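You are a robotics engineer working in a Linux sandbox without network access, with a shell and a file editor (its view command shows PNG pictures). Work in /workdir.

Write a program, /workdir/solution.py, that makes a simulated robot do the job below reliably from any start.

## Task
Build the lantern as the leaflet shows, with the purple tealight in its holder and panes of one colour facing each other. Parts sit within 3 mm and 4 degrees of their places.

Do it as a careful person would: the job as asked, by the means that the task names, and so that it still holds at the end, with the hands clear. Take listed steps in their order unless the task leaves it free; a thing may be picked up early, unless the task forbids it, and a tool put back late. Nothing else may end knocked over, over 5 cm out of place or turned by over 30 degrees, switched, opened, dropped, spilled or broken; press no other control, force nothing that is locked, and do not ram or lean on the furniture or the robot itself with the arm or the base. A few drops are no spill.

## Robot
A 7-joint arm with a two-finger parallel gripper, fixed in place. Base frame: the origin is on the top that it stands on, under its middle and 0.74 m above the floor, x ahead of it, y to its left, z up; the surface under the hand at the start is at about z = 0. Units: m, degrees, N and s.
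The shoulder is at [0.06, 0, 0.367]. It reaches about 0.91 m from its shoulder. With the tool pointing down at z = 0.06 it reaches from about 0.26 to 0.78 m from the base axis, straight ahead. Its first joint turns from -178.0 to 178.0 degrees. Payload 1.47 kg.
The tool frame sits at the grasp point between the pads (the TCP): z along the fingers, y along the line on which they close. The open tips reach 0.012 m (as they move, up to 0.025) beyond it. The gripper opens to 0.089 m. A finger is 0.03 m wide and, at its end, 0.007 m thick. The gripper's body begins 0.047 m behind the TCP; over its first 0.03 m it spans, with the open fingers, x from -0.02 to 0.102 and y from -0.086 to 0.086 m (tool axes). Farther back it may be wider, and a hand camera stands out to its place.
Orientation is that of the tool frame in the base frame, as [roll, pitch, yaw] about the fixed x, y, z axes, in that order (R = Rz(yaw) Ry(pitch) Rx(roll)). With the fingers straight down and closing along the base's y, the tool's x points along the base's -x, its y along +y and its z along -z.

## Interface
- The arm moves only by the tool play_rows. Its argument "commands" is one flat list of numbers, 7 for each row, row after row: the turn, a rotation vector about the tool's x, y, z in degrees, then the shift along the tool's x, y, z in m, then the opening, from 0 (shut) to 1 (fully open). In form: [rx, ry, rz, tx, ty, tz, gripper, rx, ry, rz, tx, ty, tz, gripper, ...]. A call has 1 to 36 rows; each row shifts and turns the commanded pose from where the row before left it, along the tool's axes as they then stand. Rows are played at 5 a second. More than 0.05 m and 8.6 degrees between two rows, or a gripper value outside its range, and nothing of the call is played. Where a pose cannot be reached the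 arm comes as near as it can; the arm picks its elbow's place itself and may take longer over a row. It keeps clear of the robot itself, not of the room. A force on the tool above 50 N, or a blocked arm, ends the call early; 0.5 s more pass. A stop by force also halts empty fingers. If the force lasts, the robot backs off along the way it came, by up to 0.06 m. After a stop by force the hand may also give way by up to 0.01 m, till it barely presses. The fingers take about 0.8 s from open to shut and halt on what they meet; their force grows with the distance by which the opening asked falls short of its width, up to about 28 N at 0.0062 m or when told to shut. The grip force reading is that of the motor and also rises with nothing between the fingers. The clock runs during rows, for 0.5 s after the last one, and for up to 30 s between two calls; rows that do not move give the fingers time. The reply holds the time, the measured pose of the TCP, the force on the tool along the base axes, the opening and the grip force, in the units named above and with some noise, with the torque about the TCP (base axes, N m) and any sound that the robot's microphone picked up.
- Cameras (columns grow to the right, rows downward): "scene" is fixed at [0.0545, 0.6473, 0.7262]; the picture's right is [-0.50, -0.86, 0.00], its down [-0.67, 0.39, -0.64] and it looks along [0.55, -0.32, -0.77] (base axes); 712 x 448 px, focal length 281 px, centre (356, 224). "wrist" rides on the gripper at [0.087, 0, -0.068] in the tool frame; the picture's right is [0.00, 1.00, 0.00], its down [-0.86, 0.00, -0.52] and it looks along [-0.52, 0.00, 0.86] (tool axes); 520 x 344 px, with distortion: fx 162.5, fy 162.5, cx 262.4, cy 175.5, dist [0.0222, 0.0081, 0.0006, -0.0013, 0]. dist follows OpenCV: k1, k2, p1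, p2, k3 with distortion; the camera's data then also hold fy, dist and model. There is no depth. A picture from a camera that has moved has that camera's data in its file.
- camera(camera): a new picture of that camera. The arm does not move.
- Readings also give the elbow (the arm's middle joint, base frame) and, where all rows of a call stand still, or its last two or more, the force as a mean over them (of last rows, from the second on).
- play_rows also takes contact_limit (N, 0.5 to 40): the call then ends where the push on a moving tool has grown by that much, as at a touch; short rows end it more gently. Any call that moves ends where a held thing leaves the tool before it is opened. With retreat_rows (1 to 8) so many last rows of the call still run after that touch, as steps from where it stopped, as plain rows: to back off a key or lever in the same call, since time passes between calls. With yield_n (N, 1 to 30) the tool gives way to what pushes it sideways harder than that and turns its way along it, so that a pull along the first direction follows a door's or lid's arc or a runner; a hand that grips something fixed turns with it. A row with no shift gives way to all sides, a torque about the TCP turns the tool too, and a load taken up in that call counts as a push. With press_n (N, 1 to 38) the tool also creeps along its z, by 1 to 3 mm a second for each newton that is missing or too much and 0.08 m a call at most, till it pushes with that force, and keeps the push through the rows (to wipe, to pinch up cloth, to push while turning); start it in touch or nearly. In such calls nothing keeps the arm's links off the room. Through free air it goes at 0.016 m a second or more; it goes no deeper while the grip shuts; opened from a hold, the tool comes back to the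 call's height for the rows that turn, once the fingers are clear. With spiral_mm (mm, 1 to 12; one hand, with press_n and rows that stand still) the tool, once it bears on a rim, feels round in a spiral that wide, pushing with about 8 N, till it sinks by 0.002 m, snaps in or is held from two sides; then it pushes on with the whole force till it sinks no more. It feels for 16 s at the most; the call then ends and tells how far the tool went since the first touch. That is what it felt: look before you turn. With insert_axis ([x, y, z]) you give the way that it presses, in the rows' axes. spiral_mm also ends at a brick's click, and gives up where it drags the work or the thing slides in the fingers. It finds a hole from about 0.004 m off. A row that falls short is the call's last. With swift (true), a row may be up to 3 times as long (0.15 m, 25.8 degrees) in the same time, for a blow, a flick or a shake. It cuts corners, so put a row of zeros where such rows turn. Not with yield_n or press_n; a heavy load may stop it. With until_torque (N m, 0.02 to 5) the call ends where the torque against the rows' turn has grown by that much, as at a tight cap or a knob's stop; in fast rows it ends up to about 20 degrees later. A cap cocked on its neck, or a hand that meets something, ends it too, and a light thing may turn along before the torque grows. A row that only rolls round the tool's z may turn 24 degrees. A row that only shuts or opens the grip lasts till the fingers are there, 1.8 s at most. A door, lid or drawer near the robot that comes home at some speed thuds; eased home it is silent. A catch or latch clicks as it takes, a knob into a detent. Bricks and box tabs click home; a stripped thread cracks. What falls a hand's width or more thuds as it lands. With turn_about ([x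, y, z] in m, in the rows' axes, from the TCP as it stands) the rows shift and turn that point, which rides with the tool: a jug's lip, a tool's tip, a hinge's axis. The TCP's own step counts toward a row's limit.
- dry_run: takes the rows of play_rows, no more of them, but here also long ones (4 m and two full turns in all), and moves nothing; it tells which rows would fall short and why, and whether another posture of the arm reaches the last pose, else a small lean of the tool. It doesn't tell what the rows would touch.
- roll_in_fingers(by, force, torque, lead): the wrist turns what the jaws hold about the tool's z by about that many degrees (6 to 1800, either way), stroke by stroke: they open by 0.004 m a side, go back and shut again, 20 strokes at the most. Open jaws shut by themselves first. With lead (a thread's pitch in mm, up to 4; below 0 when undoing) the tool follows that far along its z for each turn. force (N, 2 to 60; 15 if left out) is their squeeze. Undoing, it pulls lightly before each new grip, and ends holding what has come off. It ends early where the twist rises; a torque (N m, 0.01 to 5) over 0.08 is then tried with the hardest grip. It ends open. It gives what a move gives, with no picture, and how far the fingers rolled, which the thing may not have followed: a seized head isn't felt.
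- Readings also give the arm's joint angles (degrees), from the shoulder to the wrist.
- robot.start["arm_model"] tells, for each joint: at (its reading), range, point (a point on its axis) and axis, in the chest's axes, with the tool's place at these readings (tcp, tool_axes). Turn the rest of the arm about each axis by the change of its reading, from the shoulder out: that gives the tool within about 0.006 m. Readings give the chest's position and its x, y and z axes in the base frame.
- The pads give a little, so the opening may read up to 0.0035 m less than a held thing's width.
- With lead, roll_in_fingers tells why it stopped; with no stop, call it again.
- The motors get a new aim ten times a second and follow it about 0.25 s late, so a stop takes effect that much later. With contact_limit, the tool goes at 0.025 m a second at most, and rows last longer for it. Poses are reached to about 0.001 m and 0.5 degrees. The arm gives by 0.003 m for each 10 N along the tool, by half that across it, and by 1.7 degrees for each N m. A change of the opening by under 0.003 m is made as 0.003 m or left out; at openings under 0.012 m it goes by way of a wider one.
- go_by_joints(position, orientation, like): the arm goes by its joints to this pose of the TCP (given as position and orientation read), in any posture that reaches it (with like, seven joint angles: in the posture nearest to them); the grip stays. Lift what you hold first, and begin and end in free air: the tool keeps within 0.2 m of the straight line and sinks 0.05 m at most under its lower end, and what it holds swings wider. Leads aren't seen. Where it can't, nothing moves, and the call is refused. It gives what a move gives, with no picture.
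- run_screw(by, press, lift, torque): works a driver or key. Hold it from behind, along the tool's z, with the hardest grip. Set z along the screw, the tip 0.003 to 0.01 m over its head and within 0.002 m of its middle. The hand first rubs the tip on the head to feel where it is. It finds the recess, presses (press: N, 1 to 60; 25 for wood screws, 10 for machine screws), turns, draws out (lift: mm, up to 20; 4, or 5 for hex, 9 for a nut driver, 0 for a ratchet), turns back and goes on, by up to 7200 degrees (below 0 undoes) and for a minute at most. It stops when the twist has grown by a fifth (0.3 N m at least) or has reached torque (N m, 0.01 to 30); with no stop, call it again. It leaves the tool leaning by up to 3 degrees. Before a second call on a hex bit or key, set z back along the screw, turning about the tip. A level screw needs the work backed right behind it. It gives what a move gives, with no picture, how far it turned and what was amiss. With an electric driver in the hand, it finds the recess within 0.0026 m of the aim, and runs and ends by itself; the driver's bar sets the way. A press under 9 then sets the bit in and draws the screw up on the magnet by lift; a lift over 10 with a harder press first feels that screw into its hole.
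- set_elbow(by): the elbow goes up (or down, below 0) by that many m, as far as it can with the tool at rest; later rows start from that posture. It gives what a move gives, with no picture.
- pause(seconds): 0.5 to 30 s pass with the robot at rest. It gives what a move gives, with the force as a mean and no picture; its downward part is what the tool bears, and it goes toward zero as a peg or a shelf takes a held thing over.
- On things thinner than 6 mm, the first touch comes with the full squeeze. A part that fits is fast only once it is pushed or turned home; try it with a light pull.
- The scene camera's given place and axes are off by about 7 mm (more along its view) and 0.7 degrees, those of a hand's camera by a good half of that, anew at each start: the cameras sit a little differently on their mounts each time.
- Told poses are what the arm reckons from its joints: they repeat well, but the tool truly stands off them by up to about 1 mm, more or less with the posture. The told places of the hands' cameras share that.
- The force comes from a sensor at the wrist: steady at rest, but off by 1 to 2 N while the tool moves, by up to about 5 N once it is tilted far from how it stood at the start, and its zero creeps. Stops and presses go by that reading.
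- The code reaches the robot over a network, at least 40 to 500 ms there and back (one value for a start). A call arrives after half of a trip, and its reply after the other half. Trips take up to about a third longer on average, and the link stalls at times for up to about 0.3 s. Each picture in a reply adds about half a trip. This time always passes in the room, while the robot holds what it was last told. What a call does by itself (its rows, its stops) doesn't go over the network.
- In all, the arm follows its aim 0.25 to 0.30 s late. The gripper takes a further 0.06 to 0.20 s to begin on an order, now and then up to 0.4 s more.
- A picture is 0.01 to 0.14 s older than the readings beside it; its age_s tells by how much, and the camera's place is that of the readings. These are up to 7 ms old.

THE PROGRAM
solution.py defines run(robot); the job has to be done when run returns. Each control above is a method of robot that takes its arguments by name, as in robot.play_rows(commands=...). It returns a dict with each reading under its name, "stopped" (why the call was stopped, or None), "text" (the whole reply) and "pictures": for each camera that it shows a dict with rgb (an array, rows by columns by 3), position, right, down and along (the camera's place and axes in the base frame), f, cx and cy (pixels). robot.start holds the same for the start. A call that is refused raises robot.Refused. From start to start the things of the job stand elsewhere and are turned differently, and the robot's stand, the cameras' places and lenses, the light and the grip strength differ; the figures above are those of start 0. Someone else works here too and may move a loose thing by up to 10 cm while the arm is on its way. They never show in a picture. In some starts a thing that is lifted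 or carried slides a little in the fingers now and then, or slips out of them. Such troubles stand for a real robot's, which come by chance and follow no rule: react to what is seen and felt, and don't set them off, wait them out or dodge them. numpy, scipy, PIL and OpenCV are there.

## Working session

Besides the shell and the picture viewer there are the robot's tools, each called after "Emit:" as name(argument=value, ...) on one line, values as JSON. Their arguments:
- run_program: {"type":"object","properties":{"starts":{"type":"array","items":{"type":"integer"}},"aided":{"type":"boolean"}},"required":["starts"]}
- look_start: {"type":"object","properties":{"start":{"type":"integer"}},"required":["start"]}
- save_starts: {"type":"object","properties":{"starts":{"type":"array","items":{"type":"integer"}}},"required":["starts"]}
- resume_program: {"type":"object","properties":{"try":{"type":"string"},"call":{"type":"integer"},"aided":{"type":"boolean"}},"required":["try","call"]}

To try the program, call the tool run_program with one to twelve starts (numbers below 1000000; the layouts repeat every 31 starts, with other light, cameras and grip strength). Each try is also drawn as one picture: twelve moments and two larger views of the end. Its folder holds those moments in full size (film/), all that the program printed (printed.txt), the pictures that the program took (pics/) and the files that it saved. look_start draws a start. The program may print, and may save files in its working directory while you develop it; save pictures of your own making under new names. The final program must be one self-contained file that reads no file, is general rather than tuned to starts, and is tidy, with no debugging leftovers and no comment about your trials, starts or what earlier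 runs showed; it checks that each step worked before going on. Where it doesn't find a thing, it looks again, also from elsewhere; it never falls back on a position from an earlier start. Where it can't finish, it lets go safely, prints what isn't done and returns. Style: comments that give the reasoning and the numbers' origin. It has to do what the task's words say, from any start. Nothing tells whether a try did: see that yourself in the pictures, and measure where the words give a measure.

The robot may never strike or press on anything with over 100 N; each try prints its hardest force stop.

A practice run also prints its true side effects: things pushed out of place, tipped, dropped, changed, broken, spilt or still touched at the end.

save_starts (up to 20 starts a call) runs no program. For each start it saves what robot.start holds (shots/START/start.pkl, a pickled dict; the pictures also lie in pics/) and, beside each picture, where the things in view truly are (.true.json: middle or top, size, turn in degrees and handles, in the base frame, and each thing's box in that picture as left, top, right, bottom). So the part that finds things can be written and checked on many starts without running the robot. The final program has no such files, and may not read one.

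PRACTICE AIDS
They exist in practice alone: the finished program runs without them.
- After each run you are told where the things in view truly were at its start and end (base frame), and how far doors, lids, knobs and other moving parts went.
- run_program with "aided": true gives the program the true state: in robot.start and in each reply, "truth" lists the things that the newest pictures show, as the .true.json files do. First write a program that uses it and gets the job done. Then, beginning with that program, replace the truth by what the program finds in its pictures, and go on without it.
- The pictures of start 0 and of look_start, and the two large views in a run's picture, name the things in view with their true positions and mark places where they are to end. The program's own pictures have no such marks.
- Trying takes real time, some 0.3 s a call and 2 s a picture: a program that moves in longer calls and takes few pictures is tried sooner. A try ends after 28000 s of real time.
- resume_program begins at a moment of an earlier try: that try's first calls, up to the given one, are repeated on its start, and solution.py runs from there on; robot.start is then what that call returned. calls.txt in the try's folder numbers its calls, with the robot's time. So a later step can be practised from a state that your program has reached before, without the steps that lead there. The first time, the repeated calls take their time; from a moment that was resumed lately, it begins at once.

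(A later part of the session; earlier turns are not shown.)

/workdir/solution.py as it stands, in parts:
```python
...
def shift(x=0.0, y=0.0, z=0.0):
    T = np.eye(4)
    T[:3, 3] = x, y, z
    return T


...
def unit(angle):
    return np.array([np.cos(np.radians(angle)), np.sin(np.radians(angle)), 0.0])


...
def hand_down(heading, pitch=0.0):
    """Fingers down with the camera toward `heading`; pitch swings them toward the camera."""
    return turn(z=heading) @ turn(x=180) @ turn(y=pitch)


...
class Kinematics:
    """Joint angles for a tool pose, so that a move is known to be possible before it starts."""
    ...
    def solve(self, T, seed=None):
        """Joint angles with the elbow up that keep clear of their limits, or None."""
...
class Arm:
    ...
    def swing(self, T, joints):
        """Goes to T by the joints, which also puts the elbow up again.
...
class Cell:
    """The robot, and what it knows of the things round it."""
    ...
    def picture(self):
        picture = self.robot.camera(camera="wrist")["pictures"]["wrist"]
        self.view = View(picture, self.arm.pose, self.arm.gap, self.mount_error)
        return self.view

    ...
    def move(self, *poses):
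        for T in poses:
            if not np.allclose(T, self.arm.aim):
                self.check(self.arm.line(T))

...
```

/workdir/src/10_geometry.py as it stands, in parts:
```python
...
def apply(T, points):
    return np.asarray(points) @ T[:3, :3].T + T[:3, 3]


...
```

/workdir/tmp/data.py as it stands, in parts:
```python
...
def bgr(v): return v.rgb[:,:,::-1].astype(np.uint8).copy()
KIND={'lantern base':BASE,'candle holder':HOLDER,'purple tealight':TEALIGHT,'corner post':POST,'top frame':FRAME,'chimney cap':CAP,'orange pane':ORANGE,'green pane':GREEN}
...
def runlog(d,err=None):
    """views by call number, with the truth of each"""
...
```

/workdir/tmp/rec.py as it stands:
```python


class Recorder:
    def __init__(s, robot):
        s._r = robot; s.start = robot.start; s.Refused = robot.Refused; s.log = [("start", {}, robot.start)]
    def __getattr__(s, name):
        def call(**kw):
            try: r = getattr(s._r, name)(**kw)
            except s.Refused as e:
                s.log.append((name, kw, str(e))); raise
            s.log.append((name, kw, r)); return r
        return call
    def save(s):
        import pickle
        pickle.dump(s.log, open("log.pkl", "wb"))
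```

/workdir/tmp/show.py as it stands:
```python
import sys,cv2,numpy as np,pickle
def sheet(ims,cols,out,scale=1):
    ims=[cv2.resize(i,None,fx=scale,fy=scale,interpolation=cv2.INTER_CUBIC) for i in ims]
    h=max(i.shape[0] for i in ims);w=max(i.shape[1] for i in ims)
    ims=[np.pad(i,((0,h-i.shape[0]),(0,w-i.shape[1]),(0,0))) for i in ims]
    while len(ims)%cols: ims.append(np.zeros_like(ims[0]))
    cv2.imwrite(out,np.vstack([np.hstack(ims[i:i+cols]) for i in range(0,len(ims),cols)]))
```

View /workdir/tmp/a.png

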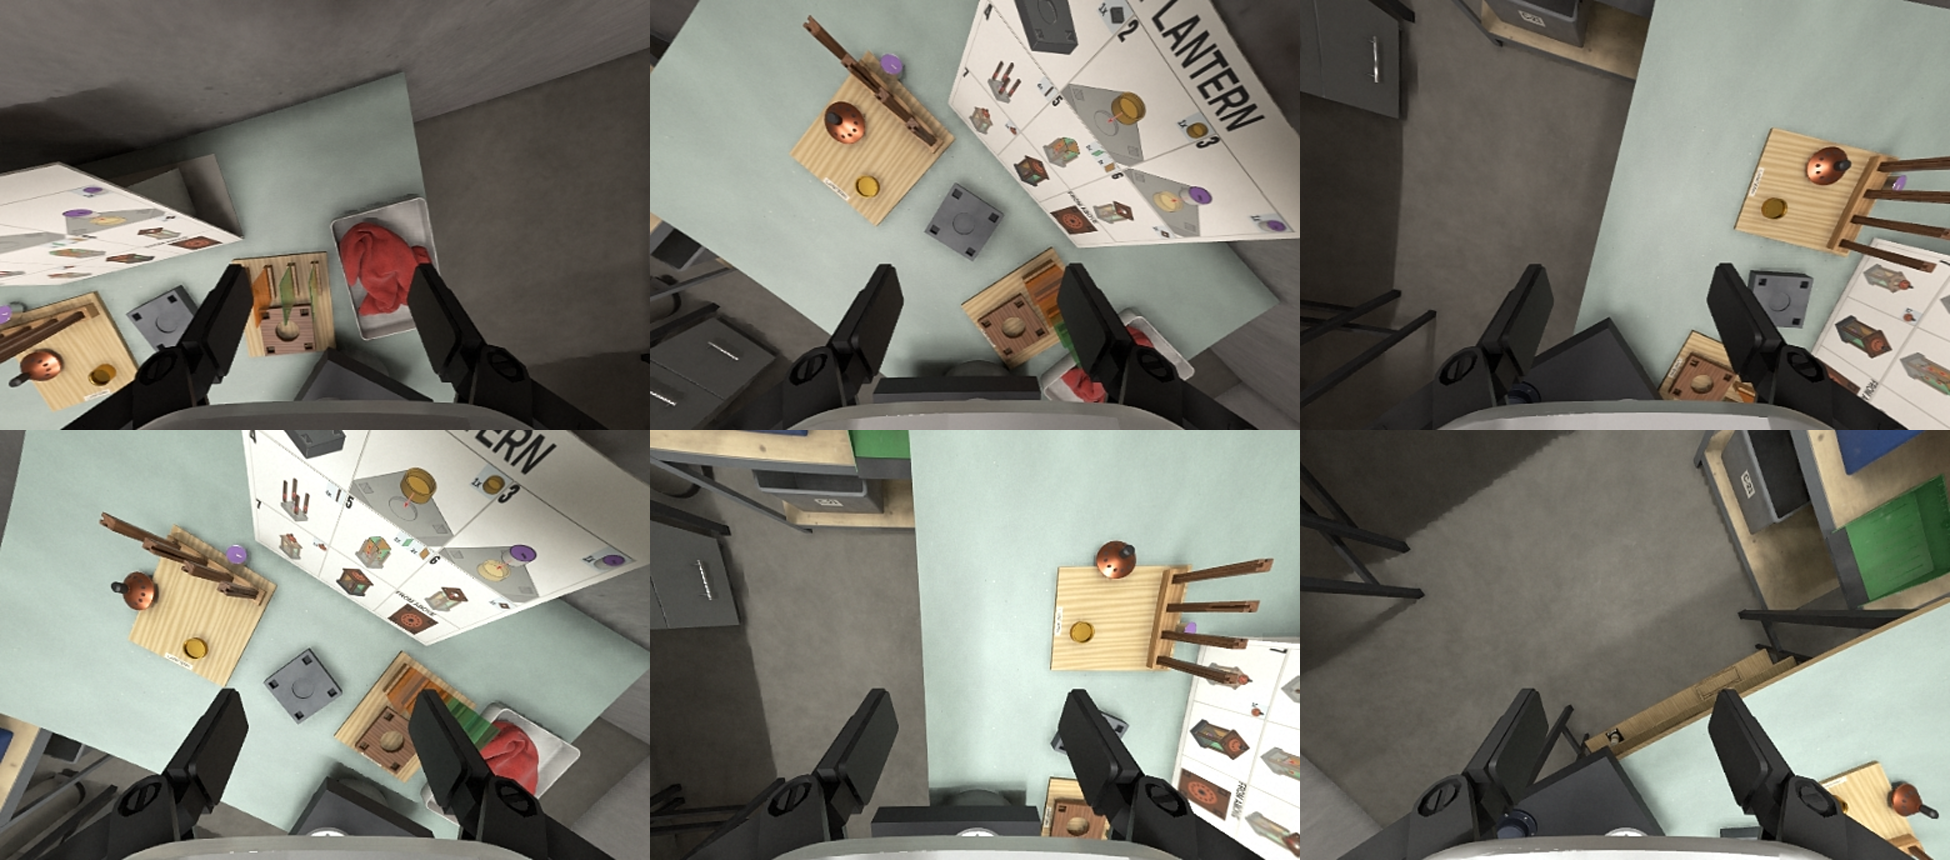

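```bash
cd /workdir && cat > tmp/p_survey.py <<'E'

def run(robot):
    REC=Recorder(robot)
    try:
        c=Cell(REC);K=c.kinematics
        c.move(shift(z=0.36-c.arm.aim[2,3])@c.arm.aim)
        ring=[(az,0.52,-8) for az in (-90,-40,10,60)]+[(az,0.32,35) for az in (55,15,-30,-75)]
        for az,r,p in ring:
            T=shift(*(K.shoulder*[1,1,0]+r*unit(az)+[0,0,0.36]))@hand_down(az,p)
            s=c.arm.swing(T,K.solve(T));c.picture()
            if s: print(az,r,s)
    finally: REC.save()
E
cat src/[1-6]*.py tmp/rec.py tmp/p_survey.py > solution.py
python - <<'E'
import sys;sys.path.insert(0,'tmp')
from data import *
L=pickle.load(open('runs/012_start4/log.pkl','rb'));K=Kinematics(L[0][2])
print(K.limits, K.points, L[0][2]['arm_model'])
for az,r,p in [(0,.52,-8),(0,.32,35),(0,.3,35)]:
    T=shift(*(K.shoulder*[1,1,0]+r*unit(az)+[0,0,0.36]))@hand_down(az,p);print(K.solve(T))
E
```

```text
[[-169.  169.]
 [-110.  112.]
 [-169.  169.]
 [  44.  179.]
 [-169.  169.]
 [ -89.  172.]
 [-169.  169.]] [[ 0.06  0.    0.37]
 [ 0.06  0.    0.37]
 [ 0.07 -0.02  0.66]
 [ 0.08 -0.07  0.66]
 [ 0.17 -0.38  0.53]
 [ 0.17 -0.38  0.53]
 [ 0.19 -0.45  0.43]] {'at': [-72.43, 3.4, -1.42, 121.3, 0.1, 55.29, 106.09], 'range': [[-175.0, 175.0], [-116.0, 118.0], [-175.0, 175.0], [-3.0, 181.0], [-175.0, 175.0], [-95.0, 178.0], [-175.0, 175.0]], 'point': [[0.06, 0.0, 0.0], [0.06, 0.0, 0.0], [0.0652, -0.0166, 0.2925], [0.0798, -0.0669, 0.2894], [0.1703, -0.3798, 0.1581], [0.1703, -0.3798, 0.1581], [0.1913, -0.4528, 0.0611]], 'axis': [[0.0, 0.0, 1.0], [0.9534, 0.3019, 0.0], [0.0179, -0.0566, 0.9982], [0.9605, 0.2782, -0.0015], [0.2279, -0.7899, -0.5693], [0.9608, 0.2773, 0.0], [0.0, -0.0001, -1.0]], 'slides': [False, False, False, False, False, False, False], 'tcp': [0.1913, -0.4529, -0.0887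], 'tool_axes': [[-1.0, -0.0002, 0.0], [-0.0002, 1.0, -0.0001], [0.0, -0.0001, -1.0]]}
[-0.01 15.43 -0.   90.67  0.   81.9  -0.  ]
[ -0.01 -61.78  -0.01 169.95   0.    36.83  -0.02]
[ -0.01 -69.07  -0.01 172.16   0.    41.91  -0.02]
```

```bash
cd /workdir && python - <<'E'
import sys;sys.path.insert(0,'tmp')
from data import *
L=pickle.load(open('runs/012_start4/log.pkl','rb'));K=Kinematics(L[0][2])
for az,r,p,z,tw in [(0,.40,25,.36,0),(0,.42,30,.36,0),(0,.42,35,.33,0),(0,.36,20,.33,0),(0,.4,0,.36,160),(0,.4,0,.36,90),(0,.38,30,.31,0)]:
    T=shift(*(K.shoulder*[1,1,0]+r*unit(az)+[0,0,z]))@hand_down(az+tw,p);print(r,p,z,K.solve(T),apply(T,(0.087,0,-0.068))-K.shoulder*[1,1,0])
import glob
for d in sorted(glob.glob('runs/01[12]_*')):
    L=pickle.load(open(d+'/log.pkl','rb'));J=np.array([r['joint angles'] for n,k,r in L if isinstance(r,dict) and 'joint angles' in r]);print(d,J.min(0),J.max(0))
E
```

```text
0.4 25 0.36 [ -0.01 -32.36  -0.   150.13   0.    37.23  -0.01] [0.45 0.   0.46]
0.42 30 0.36 [ -0.01 -30.31  -0.   151.43   0.01  28.87  -0.01] [0.46 0.   0.46]
0.42 35 0.33 [ -0.01 -29.06  -0.01 158.91   0.01  15.14  -0.01] [0.45 0.   0.44]
0.36 20 0.33 [ -0.01 -36.74  -0.   155.57   0.    41.17  -0.01] [0.42 0.   0.42]
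0.4 0 0.36 [   0.01  -14.48    0.    126.57    0.     67.9  -159.98] [0.32 0.03 0.43]
0.4 0 0.36 [ -0.   -14.47   0.   126.56   0.    67.9  -89.99] [0.4  0.09 0.43]
0.38 30 0.31 [ -0.01 -35.27  -0.01 163.44   0.01  21.83  -0.01] [0.42 0.   0.41]
runs/011_start15 [ -58.3  -31.3  -11.6   47.8  -14.1    5.1 -130. ] [ 81.3  62.9  19.5 175.7   7.7  72.5 122.3]
runs/012_start0 [ -61.6  -18.8   -2.9   45.7   -1.9   25.  -123.7] [ 58.1  66.9  36.5 149.5  10.2  68.7 149.5]
runs/012_start1 [ -58.3  -18.9   -5.6   60.3   -2.    22.6 -122.2] [ 58.6  59.2   3.6 161.3   0.6  68.3 143.9]
runs/012_start2 [ -67.6  -18.7   -6.7   50.1   -1.4    7.6 -121.3] [ 58.3  60.4   2.1 168.    3.4  69.6 120.8]
runs/012_start3 [ -58.5  -18.9  -15.7  108.8   -2.   -13.  -122.8] [ 58.2  33.8  24.2 161.5  12.5  68.7 140.3]
runs/012_start4 [-111.5  -25.4  -15.9   45.   -11.1   -2.1 -145.1] [ 58.3  67.3  13.4 168.7 130.2  73.4 123.9]
runs/012_start5 [ -58.3  -47.8  -19.7   90.6  -54.5   -5.7 -161.8] [ 58.3  37.2   7.1 179.3  11.   71.8 161.9]
runs/012_start6 [ -58.2  -28.3   -6.1   46.1   -3.1   -3.7 -116.9] [ 57.8  70.7  11.5 176.1 121.9  79.  158.9]
runs/012_start7 [ -58.2  -26.6  -13.3   52.6  -23.3    7.4 -138.6] [ 79.4  61.1  13.  177.2  15.4  70.2 124.8]
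```

```bash
cd /workdir && python - <<'E'
s=open('tmp/p_survey.py').read()
s=s.replace("ring=[(az,0.52,-8) for az in (-90,-40,10,60)]+[(az,0.32,35) for az in (55,15,-30,-75)]","ring=[(az,0.52,0,-8) for az in (-90,-40,10,60)]+[(az,0.40,160,-12) for az in (50,5,-40,-85)]")
s=s.replace("for az,r,p in ring","for az,r,tw,p in ring").replace("hand_down(az,p)","hand_down(az+tw,p)")
open('tmp/p_survey.py','w').write(s)
E
cat src/[1-6]*.py tmp/rec.py tmp/p_survey.py > solution.py
```

```text
(no output)
```

Emit:
run_program(starts=[31,32,33,34,35,36,37,38], aided=true)

```text
start 31: the program ran to its end; ended at 36 s after 25 calls; force stops 0; side effects: none; picture: runs/014_start31/film.png
truly, at the start (base frame, m): lantern base middle [0.494, -0.019, 0.013], turned -144.0 degrees; corner post middle [0.748, 0.201, 0.076], turned 45.0 degrees; orange pane middle [0.366, -0.149, 0.062], turned -54.0 degrees; corner post middle [0.71, 0.162, 0.076], turned 135.0 degrees; green pane middle [0.279, -0.213, 0.062], turned -54.0 degrees; corner post middle [0.672, 0.124, 0.076], turned 45.0 degrees; orange pane middle [0.322, -0.181, 0.062], turned -54.0 degrees; corner post middle [0.634, 0.086, 0.076], turned 135.0 degrees; green pane middle [0.235, -0.245, 0.062], turned -54.0 degrees; candle holder middle [0.654, 0.358, 0.012], turned 133.0 degrees; purple tealight middle [0.559, 0.134, 0.017], turned 140.0 degrees; top frame middle [0.225, -0.098, 0.022], turned -144.0 degrees; chimney cap middle [0.632, 0.271, 0.032], turned 45.0 degrees; post board middle [0.626, 0.208, 0.013], turned -135.0 degrees
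truly, at the end (base frame, m): lantern base middle [0.494, -0.019, 0.013], turned -144.0 degrees; corner post middle [0.748, 0.201, 0.076], turned 45.0 degrees; orange pane middle [0.366, -0.149, 0.062], turned -54.0 degrees; corner post middle [0.71, 0.162, 0.076], turned 135.0 degrees; green pane middle [0.279, -0.213, 0.062], turned -54.0 degrees; corner post middle [0.672, 0.124, 0.076], turned 45.0 degrees; orange pane middle [0.322, -0.181, 0.062], turned -54.0 degrees; corner post middle [0.634, 0.086, 0.076], turned 135.0 degrees; green pane middle [0.235, -0.245, 0.062], turned -54.0 degrees; candle holder middle [0.654, 0.358, 0.012], turned 133.0 degrees; purple tealight middle [0.559, 0.134, 0.017], turned 140.0 degrees; top frame middle [0.225, -0.098, 0.022], turned -144.0 degrees; chimney cap middle [0.632, 0.271, 0.032], turned 45.0 degrees; red t-shirt middle [0.115, -0.337, 0.027], its own corners (two of the hem, then the upper outer ends) [[0.042, -0.373, 0.005], [0.097, -0.209, 0.006], [0.179, -0.31, 0.005], [0.109, -0.361, 0.005]], the middle of its top edge [0.181, -0.309, 0.006], 19% lying open; plastic tray middle [0.092, -0.332, 0.018], turned -135.0 degrees

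start 32: the program ran to its end; ended at 30 s after 25 calls; force stops 0; side effects: none; picture: runs/014_start32/film.png
truly, at the start (base frame, m): lantern base middle [0.417, 0.108, 0.013], turned 149.0 degrees; corner post middle [0.754, 0.194, 0.076], turned 43.0 degrees; orange pane middle [0.339, -0.122, 0.062], turned -43.0 degrees; corner post middle [0.715, 0.158, 0.076], turned 133.0 degrees; green pane middle [0.265, -0.201, 0.062], turned -43.0 degrees; corner post middle [0.675, 0.121, 0.076], turned 43.0 degrees; orange pane middle [0.302, -0.162, 0.062], turned -43.0 degrees; corner post middle [0.635, 0.084, 0.076], turned 133.0 degrees; green pane middle [0.229, -0.241, 0.062], turned -43.0 degrees; candle holder middle [0.665, 0.22, 0.016], turned 122.0 degrees; purple tealight middle [0.614, 0.149, 0.017], turned -108.0 degrees; top frame middle [0.192, -0.098, 0.022], turned -133.0 degrees; chimney cap middle [0.636, 0.326, 0.032], turned -19.0 degrees; lantern leaflet middle [0.606, -0.216, 0.133], turned -135.0 degrees; pane board middle [0.23, -0.134, 0.014], turned -133.0 degrees; red t-shirt middle [0.115, -0.337, 0.027], its own corners (two of the hem, then the upper outer ends) [[0.042, -0.373, 0.005], [0.097, -0.209, 0.006], [0.179, -0.31, 0.005], [0.109, -0.361, 0.005]], the middle of its top edge [0.181, -0.309, 0.006], 19% lying open
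truly, at the end (base frame, m): lantern base middle [0.417, 0.108, 0.013], turned 149.0 degrees; corner post middle [0.754, 0.194, 0.076], turned 43.0 degrees; orange pane middle [0.339, -0.122, 0.062], turned -43.0 degrees; corner post middle [0.715, 0.158, 0.076], turned 133.0 degrees; green pane middle [0.265, -0.201, 0.062], turned -43.0 degrees; corner post middle [0.675, 0.121, 0.076], turned 43.0 degrees; orange pane middle [0.302, -0.162, 0.062], turned -43.0 degrees; corner post middle [0.635, 0.084, 0.076], turned 133.0 degrees; green pane middle [0.229, -0.241, 0.062], turned -43.0 degrees; candle holder middle [0.665, 0.22, 0.016], turned 122.0 degrees; purple tealight middle [0.614, 0.149, 0.017], turned -108.0 degrees; top frame middle [0.192, -0.098, 0.022], turned -133.0 degrees; chimney cap middle [0.636, 0.326, 0.032], turned -19.0 degrees; red t-shirt middle [0.115, -0.337, 0.027], its own corners (two of the hem, then the upper outer ends) [[0.042, -0.373, 0.005], [0.097, -0.209, 0.006], [0.179, -0.31, 0.005], [0.109, -0.361, 0.005]], the middle of its top edge [0.181, -0.309, 0.006], 19% lying open; plastic tray middle [0.092, -0.332, 0.018], turned -135.0 degrees; tealight leaflet middle [-0.015, -0.809, 0.513], turned -143.0 degrees

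start 33: the program ran to its end; ended at 39 s after 25 calls; force stops 0; side effects: none; picture: runs/014_start33/film.png
truly, at the start (base frame, m): lantern base middle [0.275, -0.26, 0.013], turned -114.0 degrees; corner post middle [0.621, -0.387, 0.076], turned 0.0 degrees; orange pane middle [0.104, -0.381, 0.062], turned -95.0 degrees; corner post middle [0.567, -0.387, 0.076], turned 90.0 degrees; green pane middle [-0.004, -0.372, 0.062], turned -95.0 degrees; corner post middle [0.513, -0.387, 0.076], turned 0.0 degrees; orange pane middle [0.05, -0.376, 0.062], turned -95.0 degrees; corner post middle [0.459, -0.387, 0.076], turned 90.0 degrees; green pane middle [-0.057, -0.367, 0.062], turned -95.0 degrees; candle holder middle [0.517, -0.221, 0.016], turned 156.0 degrees; purple tealight middle [0.52, -0.434, 0.014], turned -179.0 degrees; top frame middle [0.033, -0.25, 0.022], turned 175.0 degrees; chimney cap middle [0.664, -0.273, 0.028], turned 72.0 degrees; post board middle [0.54, -0.295, 0.013], turned -180.0 degrees; lantern leaflet middle [0.295, -0.575, 0.133], turned 180.0 degrees
truly, at the end (base frame, m): lantern base middle [0.275, -0.26, 0.013], turned -114.0 degrees; corner post middle [0.621, -0.387, 0.076], turned 0.0 degrees; orange pane middle [0.104, -0.381, 0.062], turned -95.0 degrees; corner post middle [0.567, -0.387, 0.076], turned 90.0 degrees; green pane middle [-0.004, -0.372, 0.062], turned -95.0 degrees; corner post middle [0.513, -0.387, 0.076], turned 0.0 degrees; orange pane middle [0.05, -0.376, 0.062], turned -95.0 degrees; corner post middle [0.459, -0.387, 0.076], turned 90.0 degrees; green pane middle [-0.057, -0.367, 0.062], turned -95.0 degrees; candle holder middle [0.517, -0.221, 0.016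], turned 156.0 degrees; purple tealight middle [0.52, -0.434, 0.014], turned -179.0 degrees; top frame middle [0.033, -0.25, 0.022], turned 175.0 degrees; chimney cap middle [0.664, -0.273, 0.028], turned 72.0 degrees; pane board middle [0.028, -0.302, 0.014], turned 175.0 degrees; lantern leaflet middle [0.295, -0.575, 0.133], turned 180.0 degrees

start 34: the program ran to its end; ended at 32 s after 26 calls; force stops 0; side effects: none; picture: runs/014_start34/film.png
truly, at the start (base frame, m): lantern base middle [0.433, -0.011, 0.013], turned -11.0 degrees; corner post middle [0.748, 0.201, 0.076], turned 45.0 degrees; orange pane middle [0.367, -0.152, 0.062], turned -45.0 degrees; corner post middle [0.71, 0.162, 0.076], turned 135.0 degrees; green pane middle [0.291, -0.228, 0.062], turned -45.0 degrees; corner post middle [0.672, 0.124, 0.076], turned 45.0 degrees; orange pane middle [0.329, -0.19, 0.062], turned -45.0 degrees; corner post middle [0.634, 0.086, 0.076], turned 135.0 degrees; green pane middle [0.253, -0.266, 0.062], turned -45.0 degrees; candle holder middle [0.475, 0.189, 0.013], turned -24.0 degrees; purple tealight middle [0.566, 0.216, 0.017], turned -125.0 degrees; top frame middle [0.221, -0.122, 0.022], turned -135.0 degrees; chimney cap middle [0.717, 0.26, 0.032], turned -135.0 degrees; post board middle [0.626, 0.208, 0.013], turned -135.0 degrees
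truly, at the end (base frame, m): lantern base middle [0.433, -0.011, 0.013], turned -11.0 degrees; corner post middle [0.748, 0.201, 0.076], turned 45.0 degrees; orange pane middle [0.367, -0.152, 0.062], turned -45.0 degrees; corner post middle [0.71, 0.162, 0.076], turned 135.0 degrees; green pane middle [0.291, -0.228, 0.062], turned -45.0 degrees; corner post middle [0.672, 0.124, 0.076], turned 45.0 degrees; orange pane middle [0.329, -0.19, 0.062], turned -45.0 degrees; corner post middle [0.634, 0.086, 0.076], turned 135.0 degrees; green pane middle [0.253, -0.266, 0.062], turned -45.0 degrees; candle holder middle [0.475, 0.189, 0.013], turned -24.0 degrees; purple tealight middle [0.566, 0.216, 0.017], turned -125.0 degrees; top frame middle [0.221, -0.122, 0.022], turned -135.0 degrees; chimney cap middle [0.717, 0.26, 0.032], turned -135.0 degrees; red t-shirt middle [0.115, -0.337, 0.027], its own corners (two of the hem, then the upper outer ends) [[0.042, -0.373, 0.005], [0.097, -0.209, 0.006], [0.179, -0.31, 0.005], [0.109, -0.361, 0.005]], the middle of its top edge [0.181, -0.309, 0.006], 19% lying open; plastic tray middle [0.092, -0.332, 0.018], turned -135.0 degrees

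start 35: the program ran to its end; ended at 35 s after 25 calls; force stops 0; side effects: none; picture: runs/014_start35/film.png
truly, at the start (base frame, m): lantern base middle [0.308, -0.37, 0.013], turned -96.0 degrees; corner post middle [0.621, -0.387, 0.076], turned 0.0 degrees; orange pane middle [0.097, -0.385, 0.062], turned -91.0 degrees; corner post middle [0.567, -0.387, 0.076], turned 90.0 degrees; green pane middle [-0.011, -0.384, 0.062], turned -91.0 degrees; corner post middle [0.513, -0.387, 0.076], turned 0.0 degrees; orange pane middle [0.043, -0.385, 0.062], turned -91.0 degrees; corner post middle [0.459, -0.387, 0.076], turned 90.0 degrees; green pane middle [-0.065, -0.383, 0.062], turned -91.0 degrees; candle holder middle [0.426, -0.191, 0.015], turned 83.0 degrees; purple tealight middle [0.525, -0.325, 0.017], turned -34.0 degrees; top frame middle [0.016, -0.26, 0.022], turned 179.0 degrees; chimney cap middle [0.642, -0.284, 0.032], turned 64.0 degrees; lantern leaflet middle [0.274, -0.562, 0.133], turned -180.0 degrees; pane board middle [0.015, -0.312, 0.014], turned 179.0 degrees
truly, at the end (base frame, m): lantern base middle [0.308, -0.37, 0.013], turned -96.0 degrees; corner post middle [0.621, -0.387, 0.076], turned 0.0 degrees; orange pane middle [0.097, -0.385, 0.062], turned -91.0 degrees; corner post middle [0.567, -0.387, 0.076], turned 90.0 degrees; green pane middle [-0.011, -0.384, 0.062], turned -91.0 degrees; corner post middle [0.513, -0.387, 0.076], turned 0.0 degrees; orange pane middle [0.043, -0.385, 0.062], turned -91.0 degrees; corner post middle [0.459, -0.387, 0.076], turned 90.0 degrees; green pane middle [-0.065, -0.383, 0.062], turned -91.0 degrees; candle holder middle [0.426, -0.191, 0.015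], turned 83.0 degrees; purple tealight middle [0.525, -0.325, 0.017], turned -34.0 degrees; top frame middle [0.016, -0.26, 0.022], turned 179.0 degrees; chimney cap middle [0.642, -0.284, 0.032], turned 64.0 degrees; lantern leaflet middle [0.274, -0.562, 0.133], turned -180.0 degrees; pane board middle [0.015, -0.312, 0.014], turned 179.0 degrees

start 36: the program ran to its end; ended at 37 s after 26 calls; force stops 0; side effects: none; picture: runs/014_start36/film.png
truly, at the start (base frame, m): lantern base middle [0.272, -0.051, 0.013], turned 63.0 degrees; corner post middle [0.642, 0.095, 0.076], turned 45.0 degrees; orange pane middle [0.246, -0.237, 0.062], turned -42.0 degrees; corner post middle [0.604, 0.056, 0.076], turned 135.0 degrees; green pane middle [0.173, -0.318, 0.062], turned -42.0 degrees; corner post middle [0.566, 0.018, 0.076], turned 45.0 degrees; orange pane middle [0.21, -0.277, 0.062], turned -42.0 degrees; corner post middle [0.528, -0.02, 0.076], turned 135.0 degrees; green pane middle [0.137, -0.358, 0.062], turned -42.0 degrees; candle holder middle [0.426, 0.128, 0.016], turned 173.0 degrees; purple tealight middle [0.535, 0.047, 0.017], turned 40.0 degrees; top frame middle [0.098, -0.216, 0.022], turned -132.0 degrees; chimney cap middle [0.594, 0.174, 0.032], turned -54.0 degrees; post board middle [0.52, 0.102, 0.013], turned -135.0 degrees
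truly, at the end (base frame, m): lantern base middle [0.272, -0.051, 0.013], turned 63.0 degrees; corner post middle [0.642, 0.095, 0.076], turned 45.0 degrees; orange pane middle [0.246, -0.237, 0.062], turned -42.0 degrees; corner post middle [0.604, 0.056, 0.076], turned 135.0 degrees; green pane middle [0.173, -0.318, 0.062], turned -42.0 degrees; corner post middle [0.566, 0.018, 0.076], turned 45.0 degrees; orange pane middle [0.21, -0.277, 0.062], turned -42.0 degrees; corner post middle [0.528, -0.02, 0.076], turned 135.0 degrees; green pane middle [0.137, -0.358, 0.062], turned -42.0 degrees; candle holder middle [0.426, 0.128, 0.016], turned 173.0 degrees; purple tealight middle [0.535, 0.047, 0.017], turned 40.0 degrees; top frame middle [0.098, -0.216, 0.022], turned -132.0 degrees; chimney cap middle [0.594, 0.174, 0.032], turned -54.0 degrees; red t-shirt middle [0.009, -0.443, 0.027], its own corners (two of the hem, then the upper outer ends) [[-0.064, -0.479, 0.005], [-0.009, -0.316, 0.006], [0.073, -0.416, 0.005], [0.003, -0.467, 0.005]], the middle of its top edge [0.075, -0.415, 0.006], 19% lying open; plastic tray middle [-0.014, -0.438, 0.018], turned -135.0 degrees; pane board middle [0.137, -0.251, 0.014], turned -132.0 degrees

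start 37: the program ran to its end; ended at 24 s after 21 calls; force stops 0; side effects: none; picture: runs/014_start37/film.png
truly, at the start (base frame, m): lantern base middle [0.35, 0.051, 0.013], turned 1.0 degrees; corner post middle [0.677, 0.201, 0.076], turned 45.0 degrees; orange pane middle [0.3, -0.168, 0.062], turned -44.0 degrees; corner post middle [0.639, 0.162, 0.076], turned 135.0 degrees; green pane middle [0.225, -0.245, 0.062], turned -44.0 degrees; corner post middle [0.601, 0.124, 0.076], turned 45.0 degrees; orange pane middle [0.262, -0.206, 0.062], turned -44.0 degrees; corner post middle [0.563, 0.086, 0.076], turned 135.0 degrees; green pane middle [0.187, -0.284, 0.062], turned -44.0 degrees; candle holder middle [0.667, 0.27, 0.013], turned 42.0 degrees; purple tealight middle [0.537, 0.172, 0.017], turned -176.0 degrees; top frame middle [0.154, -0.14, 0.022], turned -134.0 degrees; chimney cap middle [0.535, 0.288, 0.032], turned -40.0 degrees; post board middle [0.555, 0.208, 0.013], turned -135.0 degrees; lantern leaflet middle [0.553, -0.164, 0.133], turned -135.0 degrees
truly, at the end (base frame, m): lantern base middle [0.35, 0.051, 0.013], turned 1.0 degrees; corner post middle [0.677, 0.201, 0.076], turned 45.0 degrees; orange pane middle [0.3, -0.168, 0.062], turned -44.0 degrees; corner post middle [0.639, 0.162, 0.076], turned 135.0 degrees; green pane middle [0.225, -0.245, 0.062], turned -44.0 degrees; corner post middle [0.601, 0.124, 0.076], turned 45.0 degrees; orange pane middle [0.262, -0.206, 0.062], turned -44.0 degrees; corner post middle [0.563, 0.086, 0.076], turned 135.0 degrees; green pane middle [0.187, -0.284, 0.062], turned -44.0 degrees; candle holder middle [0.667, 0.27, 0.013], turned 42.0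 degrees; purple tealight middle [0.537, 0.172, 0.017], turned -176.0 degrees; top frame middle [0.154, -0.14, 0.022], turned -134.0 degrees; chimney cap middle [0.535, 0.288, 0.032], turned -40.0 degrees; red t-shirt middle [0.044, -0.337, 0.027], its own corners (two of the hem, then the upper outer ends) [[-0.028, -0.373, 0.005], [0.026, -0.209, 0.006], [0.108, -0.31, 0.005], [0.039, -0.361, 0.005]], the middle of its top edge [0.111, -0.309, 0.006], 19% lying open; plastic tray middle [0.021, -0.332, 0.018], turned -135.0 degrees; pane board middle [0.191, -0.177, 0.014], turned -134.0 degrees
-90 0.52 the arm was blocked (forearm on something outside); the commanded pose is now the measured one
-40 0.52 the arm was blocked (forearm on something outside); the commanded pose is now the measured one
10 0.52 the arm was blocked; the commanded pose is now the measured one
60 0.52 the arm was blocked; the commanded pose is now the measured one

start 38: the program ran to its end; ended at 37 s after 28 calls; force stops 0; side effects: tealights leaflet tipped; tealights leaflet on the floor; moulds leaflet was pushed out of place; tealights leaflet was pushed out of place; tealights leaflet was dropped, not set down; picture: runs/014_start38/film.png
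truly, at the start (base frame, m): lantern base middle [0.333, 0.322, 0.013], turned -26.0 degrees; corner post middle [0.4, 0.627, 0.076], turned 85.0 degrees; orange pane middle [0.371, 0.103, 0.062], turned 3.0 degrees; corner post middle [0.395, 0.574, 0.076], turned 175.0 degrees; green pane middle [0.377, -0.005, 0.062], turned 3.0 degrees; corner post middle [0.39, 0.52, 0.076], turned 85.0 degrees; orange pane middle [0.374, 0.049, 0.062], turned 3.0 degrees; corner post middle [0.385, 0.466, 0.076], turned 175.0 degrees; green pane middle [0.38, -0.059, 0.062], turned 3.0 degrees; candle holder middle [0.218, 0.499, 0.016], turned 85.0 degrees; purple tealight middle [0.296, 0.544, 0.017], turned -134.0 degrees; top frame middle [0.252, 0.013, 0.022], turned -87.0 degrees; chimney cap middle [0.305, 0.65, 0.032], turned -3.0 degrees; post board middle [0.301, 0.555, 0.013], turned -95.0 degrees
truly, at the end (base frame, m): lantern base middle [0.333, 0.322, 0.013], turned -26.0 degrees; corner post middle [0.4, 0.627, 0.076], turned 85.0 degrees; orange pane middle [0.371, 0.103, 0.062], turned 3.0 degrees; corner post middle [0.395, 0.574, 0.076], turned 175.0 degrees; green pane middle [0.377, -0.005, 0.062], turned 3.0 degrees; corner post middle [0.39, 0.52, 0.076], turned 85.0 degrees; orange pane middle [0.374, 0.049, 0.062], turned 3.0 degrees; corner post middle [0.385, 0.466, 0.076], turned 175.0 degrees; green pane middle [0.38, -0.059, 0.062], turned 3.0 degrees; candle holder middle [0.218, 0.499, 0.016], turned 85.0 degrees; purple tealight middle [0.296, 0.544, 0.017], turned -134.0 degrees; top frame middle [0.252, 0.013, 0.022], turned -87.0 degrees; chimney cap middle [0.305, 0.65, 0.032], turned -3.0 degrees; red t-shirt middle [0.32, -0.207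, 0.027], its own corners (two of the hem, then the upper outer ends) [[0.294, -0.284, 0.005], [0.217, -0.13, 0.006], [0.345, -0.143, 0.005], [0.333, -0.228, 0.005]], the middle of its top edge [0.347, -0.14, 0.006], 19% lying open; plastic tray middle [0.3, -0.22, 0.018], turned -90.0 degrees
```

View /workdir/runs/014_start38/film.png

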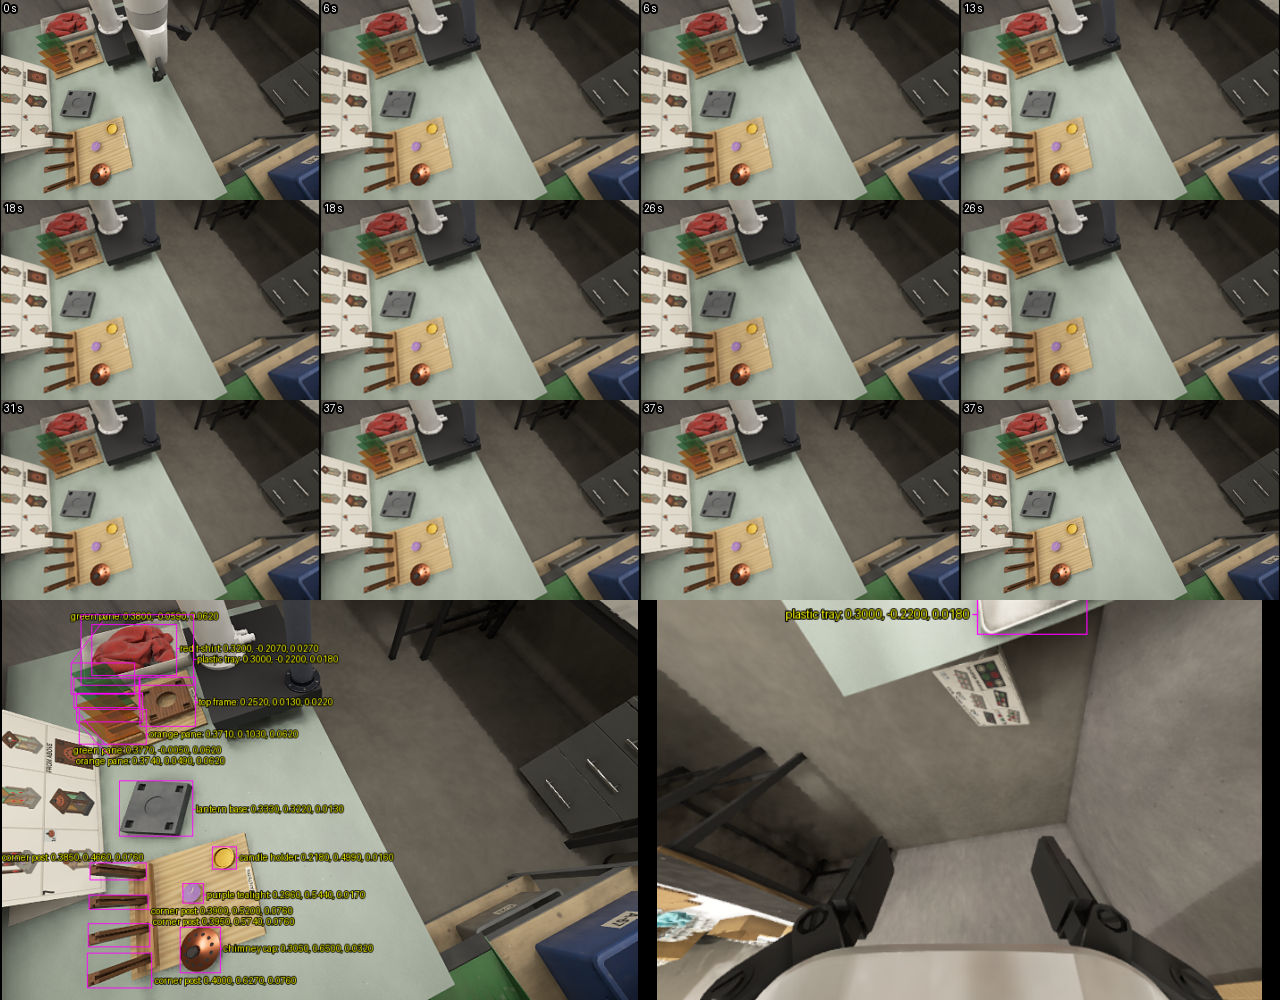

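View /workdir/runs/014_start37/film.png

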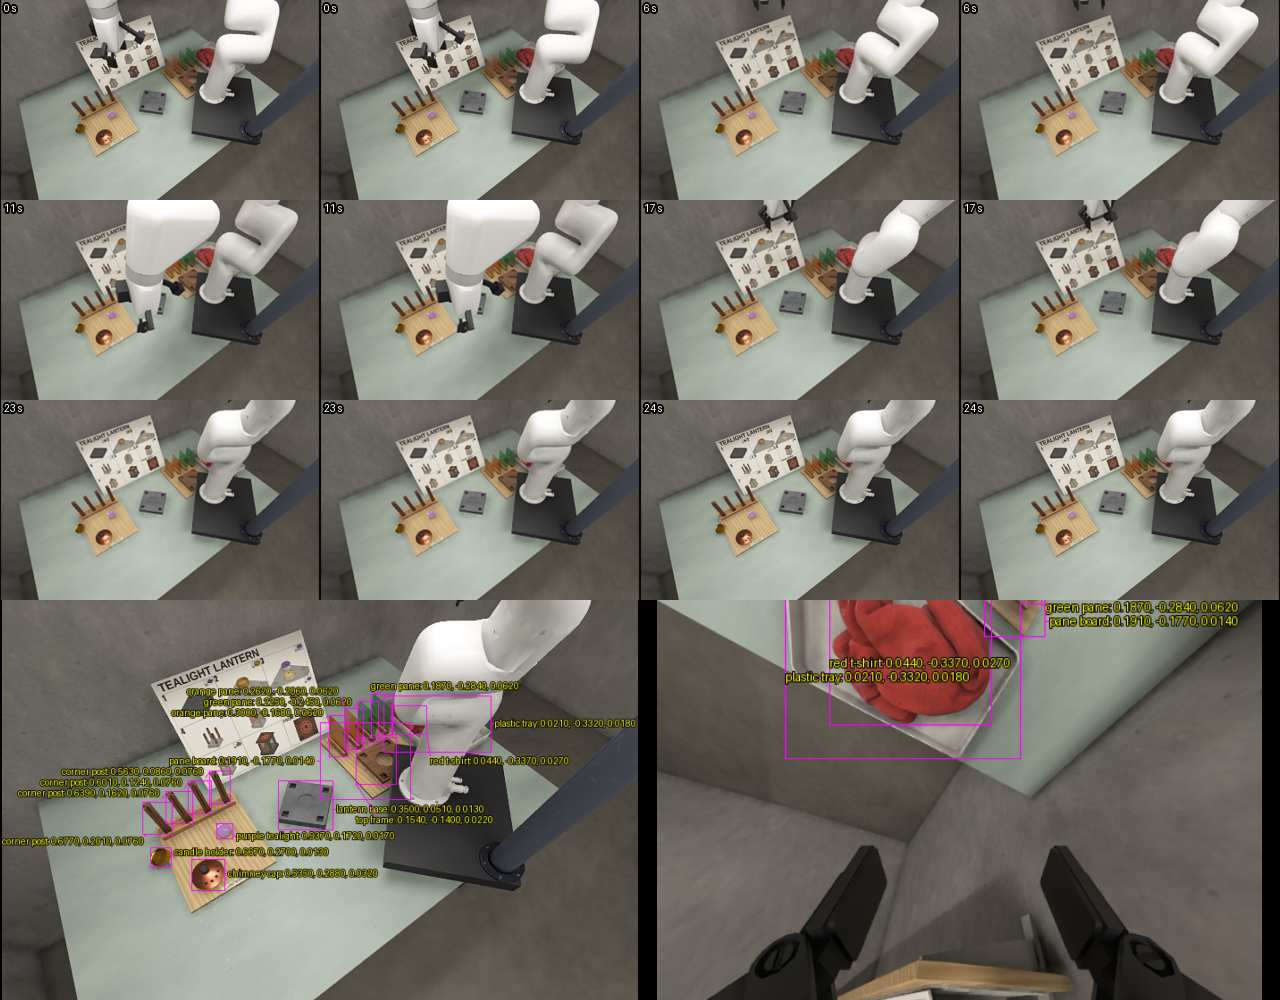

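```bash
cd /workdir && cat > tmp/s2.py <<'E'
from data import *
ims=[]
for s in (32,37,38):
    V,err,L=runlog('runs/014_start%d'%s)
    vs=list(V.values());ims+=[bgr(vs[i]) for i in (0,6,7)]
    for i,(n,kw,r) in enumerate(L):
        if isinstance(r,dict) and r.get('stopped'): print(s,i,n,r['stopped'][:50],r['position'],r['elbow'],r['joint angles'])
    seen={}
    for i,(n,kw,r) in enumerate(L):
        for t in r.get('truth',[]):
            if t['name'] not in KIND and t['name'] not in seen: seen[t['name']]=t;print(s,i,{k:t.get(k) for k in ('name','centre','size','yaw','tilt','foot_top_z')})
sheet(ims,3,'tmp/a.png',1.2)
E
python tmp/s2.py
```

```text
32 0 {'name': 'lantern leaflet', 'centre': [0.606, -0.216, 0.133], 'size': [0.42, 0.193, 0.265], 'yaw': -135.0, 'tilt': 0, 'foot_top_z': [0.0, 0.265]}
32 0 {'name': 'pane board', 'centre': [0.23, -0.134, 0.014], 'size': [0.22, 0.26, 0.027], 'yaw': -133.0, 'tilt': 0, 'foot_top_z': [0.0, 0.027]}
32 0 {'name': 'red t-shirt', 'centre': [0.115, -0.337, 0.027], 'size': None, 'yaw': None, 'tilt': None, 'foot_top_z': None}
32 2 {'name': 'plastic tray', 'centre': [0.092, -0.332, 0.018], 'size': [0.205, 0.3, 0.036], 'yaw': -135.0, 'tilt': 0, 'foot_top_z': [0.0, 0.036]}
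32 3 {'name': 'tealight leaflet', 'centre': [-0.016, -0.829, 0.513], 'size': [0.42, 0.193, 0.265], 'yaw': -135.0, 'tilt': 0, 'foot_top_z': [0.38, 0.645]}
32 9 {'name': 'post board', 'centre': [0.632, 0.207, 0.013], 'size': [0.22, 0.26, 0.025], 'yaw': -137.0, 'tilt': 0, 'foot_top_z': [0.0, 0.025]}
37 3 go_by_joints the arm was blocked (forearm on something outside) [0.4635, -0.0982, 0.4318] [0.025, -0.1028, 0.644] [50.1, -27.0, -47.9, 116.5, -27.5, 80.5, -104.4]
37 5 go_by_joints the arm was blocked (forearm on something outside) [0.4581, -0.1102, 0.4291] [0.0239, -0.0859, 0.6497] [43.9, -24.1, -44.8, 116.6, -25.5, 80.3, -97.7]
37 7 go_by_joints the arm was blocked; the commanded pose is now the [0.458, -0.1101, 0.4286] [0.025, -0.085, 0.65] [43.8, -23.7, -44.9, 116.4, -25.2, 80.5, -96.9]
37 9 go_by_joints the arm was blocked; the commanded pose is now the [0.4593, -0.1038, 0.4288] [0.027, -0.083, 0.651] [43.9, -23.2, -44.2, 116.3, -24.8, 80.5, -95.5]
37 0 {'name': 'post board', 'centre': [0.555, 0.208, 0.013], 'size': [0.22, 0.26, 0.025], 'yaw': -135.0, 'tilt': 0, 'foot_top_z': [0.0, 0.025]}
37 0 {'name': 'lantern leaflet', 'centre': [0.553, -0.164, 0.133], 'size': [0.42, 0.193, 0.265], 'yaw': -135.0, 'tilt': 0, 'foot_top_z': [0.0, 0.265]}
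37 16 {'name': 'pane board', 'centre': [0.191, -0.177, 0.014], 'size': [0.22, 0.26, 0.027], 'yaw': -134.0, 'tilt': 0, 'foot_top_z': [0.0, 0.027]}
37 19 {'name': 'red t-shirt', 'centre': [0.044, -0.337, 0.027], 'size': None, 'yaw': None, 'tilt': None, 'foot_top_z': None}
37 19 {'name': 'plastic tray', 'centre': [0.021, -0.332, 0.018], 'size': [0.205, 0.3, 0.036], 'yaw': -135.0, 'tilt': 0, 'foot_top_z': [0.0, 0.036]}
38 0 {'name': 'post board', 'centre': [0.301, 0.555, 0.013], 'size': [0.22, 0.26, 0.025], 'yaw': -95.0, 'tilt': 0, 'foot_top_z': [0.0, 0.025]}
38 2 {'name': 'lantern leaflet', 'centre': [0.561, 0.253, 0.133], 'size': [0.42, 0.193, 0.265], 'yaw': -92.0, 'tilt': 0, 'foot_top_z': [0.0, 0.265]}
38 3 {'name': 'pane board', 'centre': [0.304, 0.016, 0.014], 'size': [0.22, 0.26, 0.027], 'yaw': -87.0, 'tilt': 0, 'foot_top_z': [0.0, 0.027]}
38 4 {'name': 'red t-shirt', 'centre': [0.32, -0.207, 0.027], 'size': None, 'yaw': None, 'tilt': None, 'foot_top_z': None}
38 4 {'name': 'plastic tray', 'centre': [0.3, -0.22, 0.018], 'size': [0.205, 0.3, 0.036], 'yaw': -90.0, 'tilt': 0, 'foot_top_z': [0.0, 0.036]}
```

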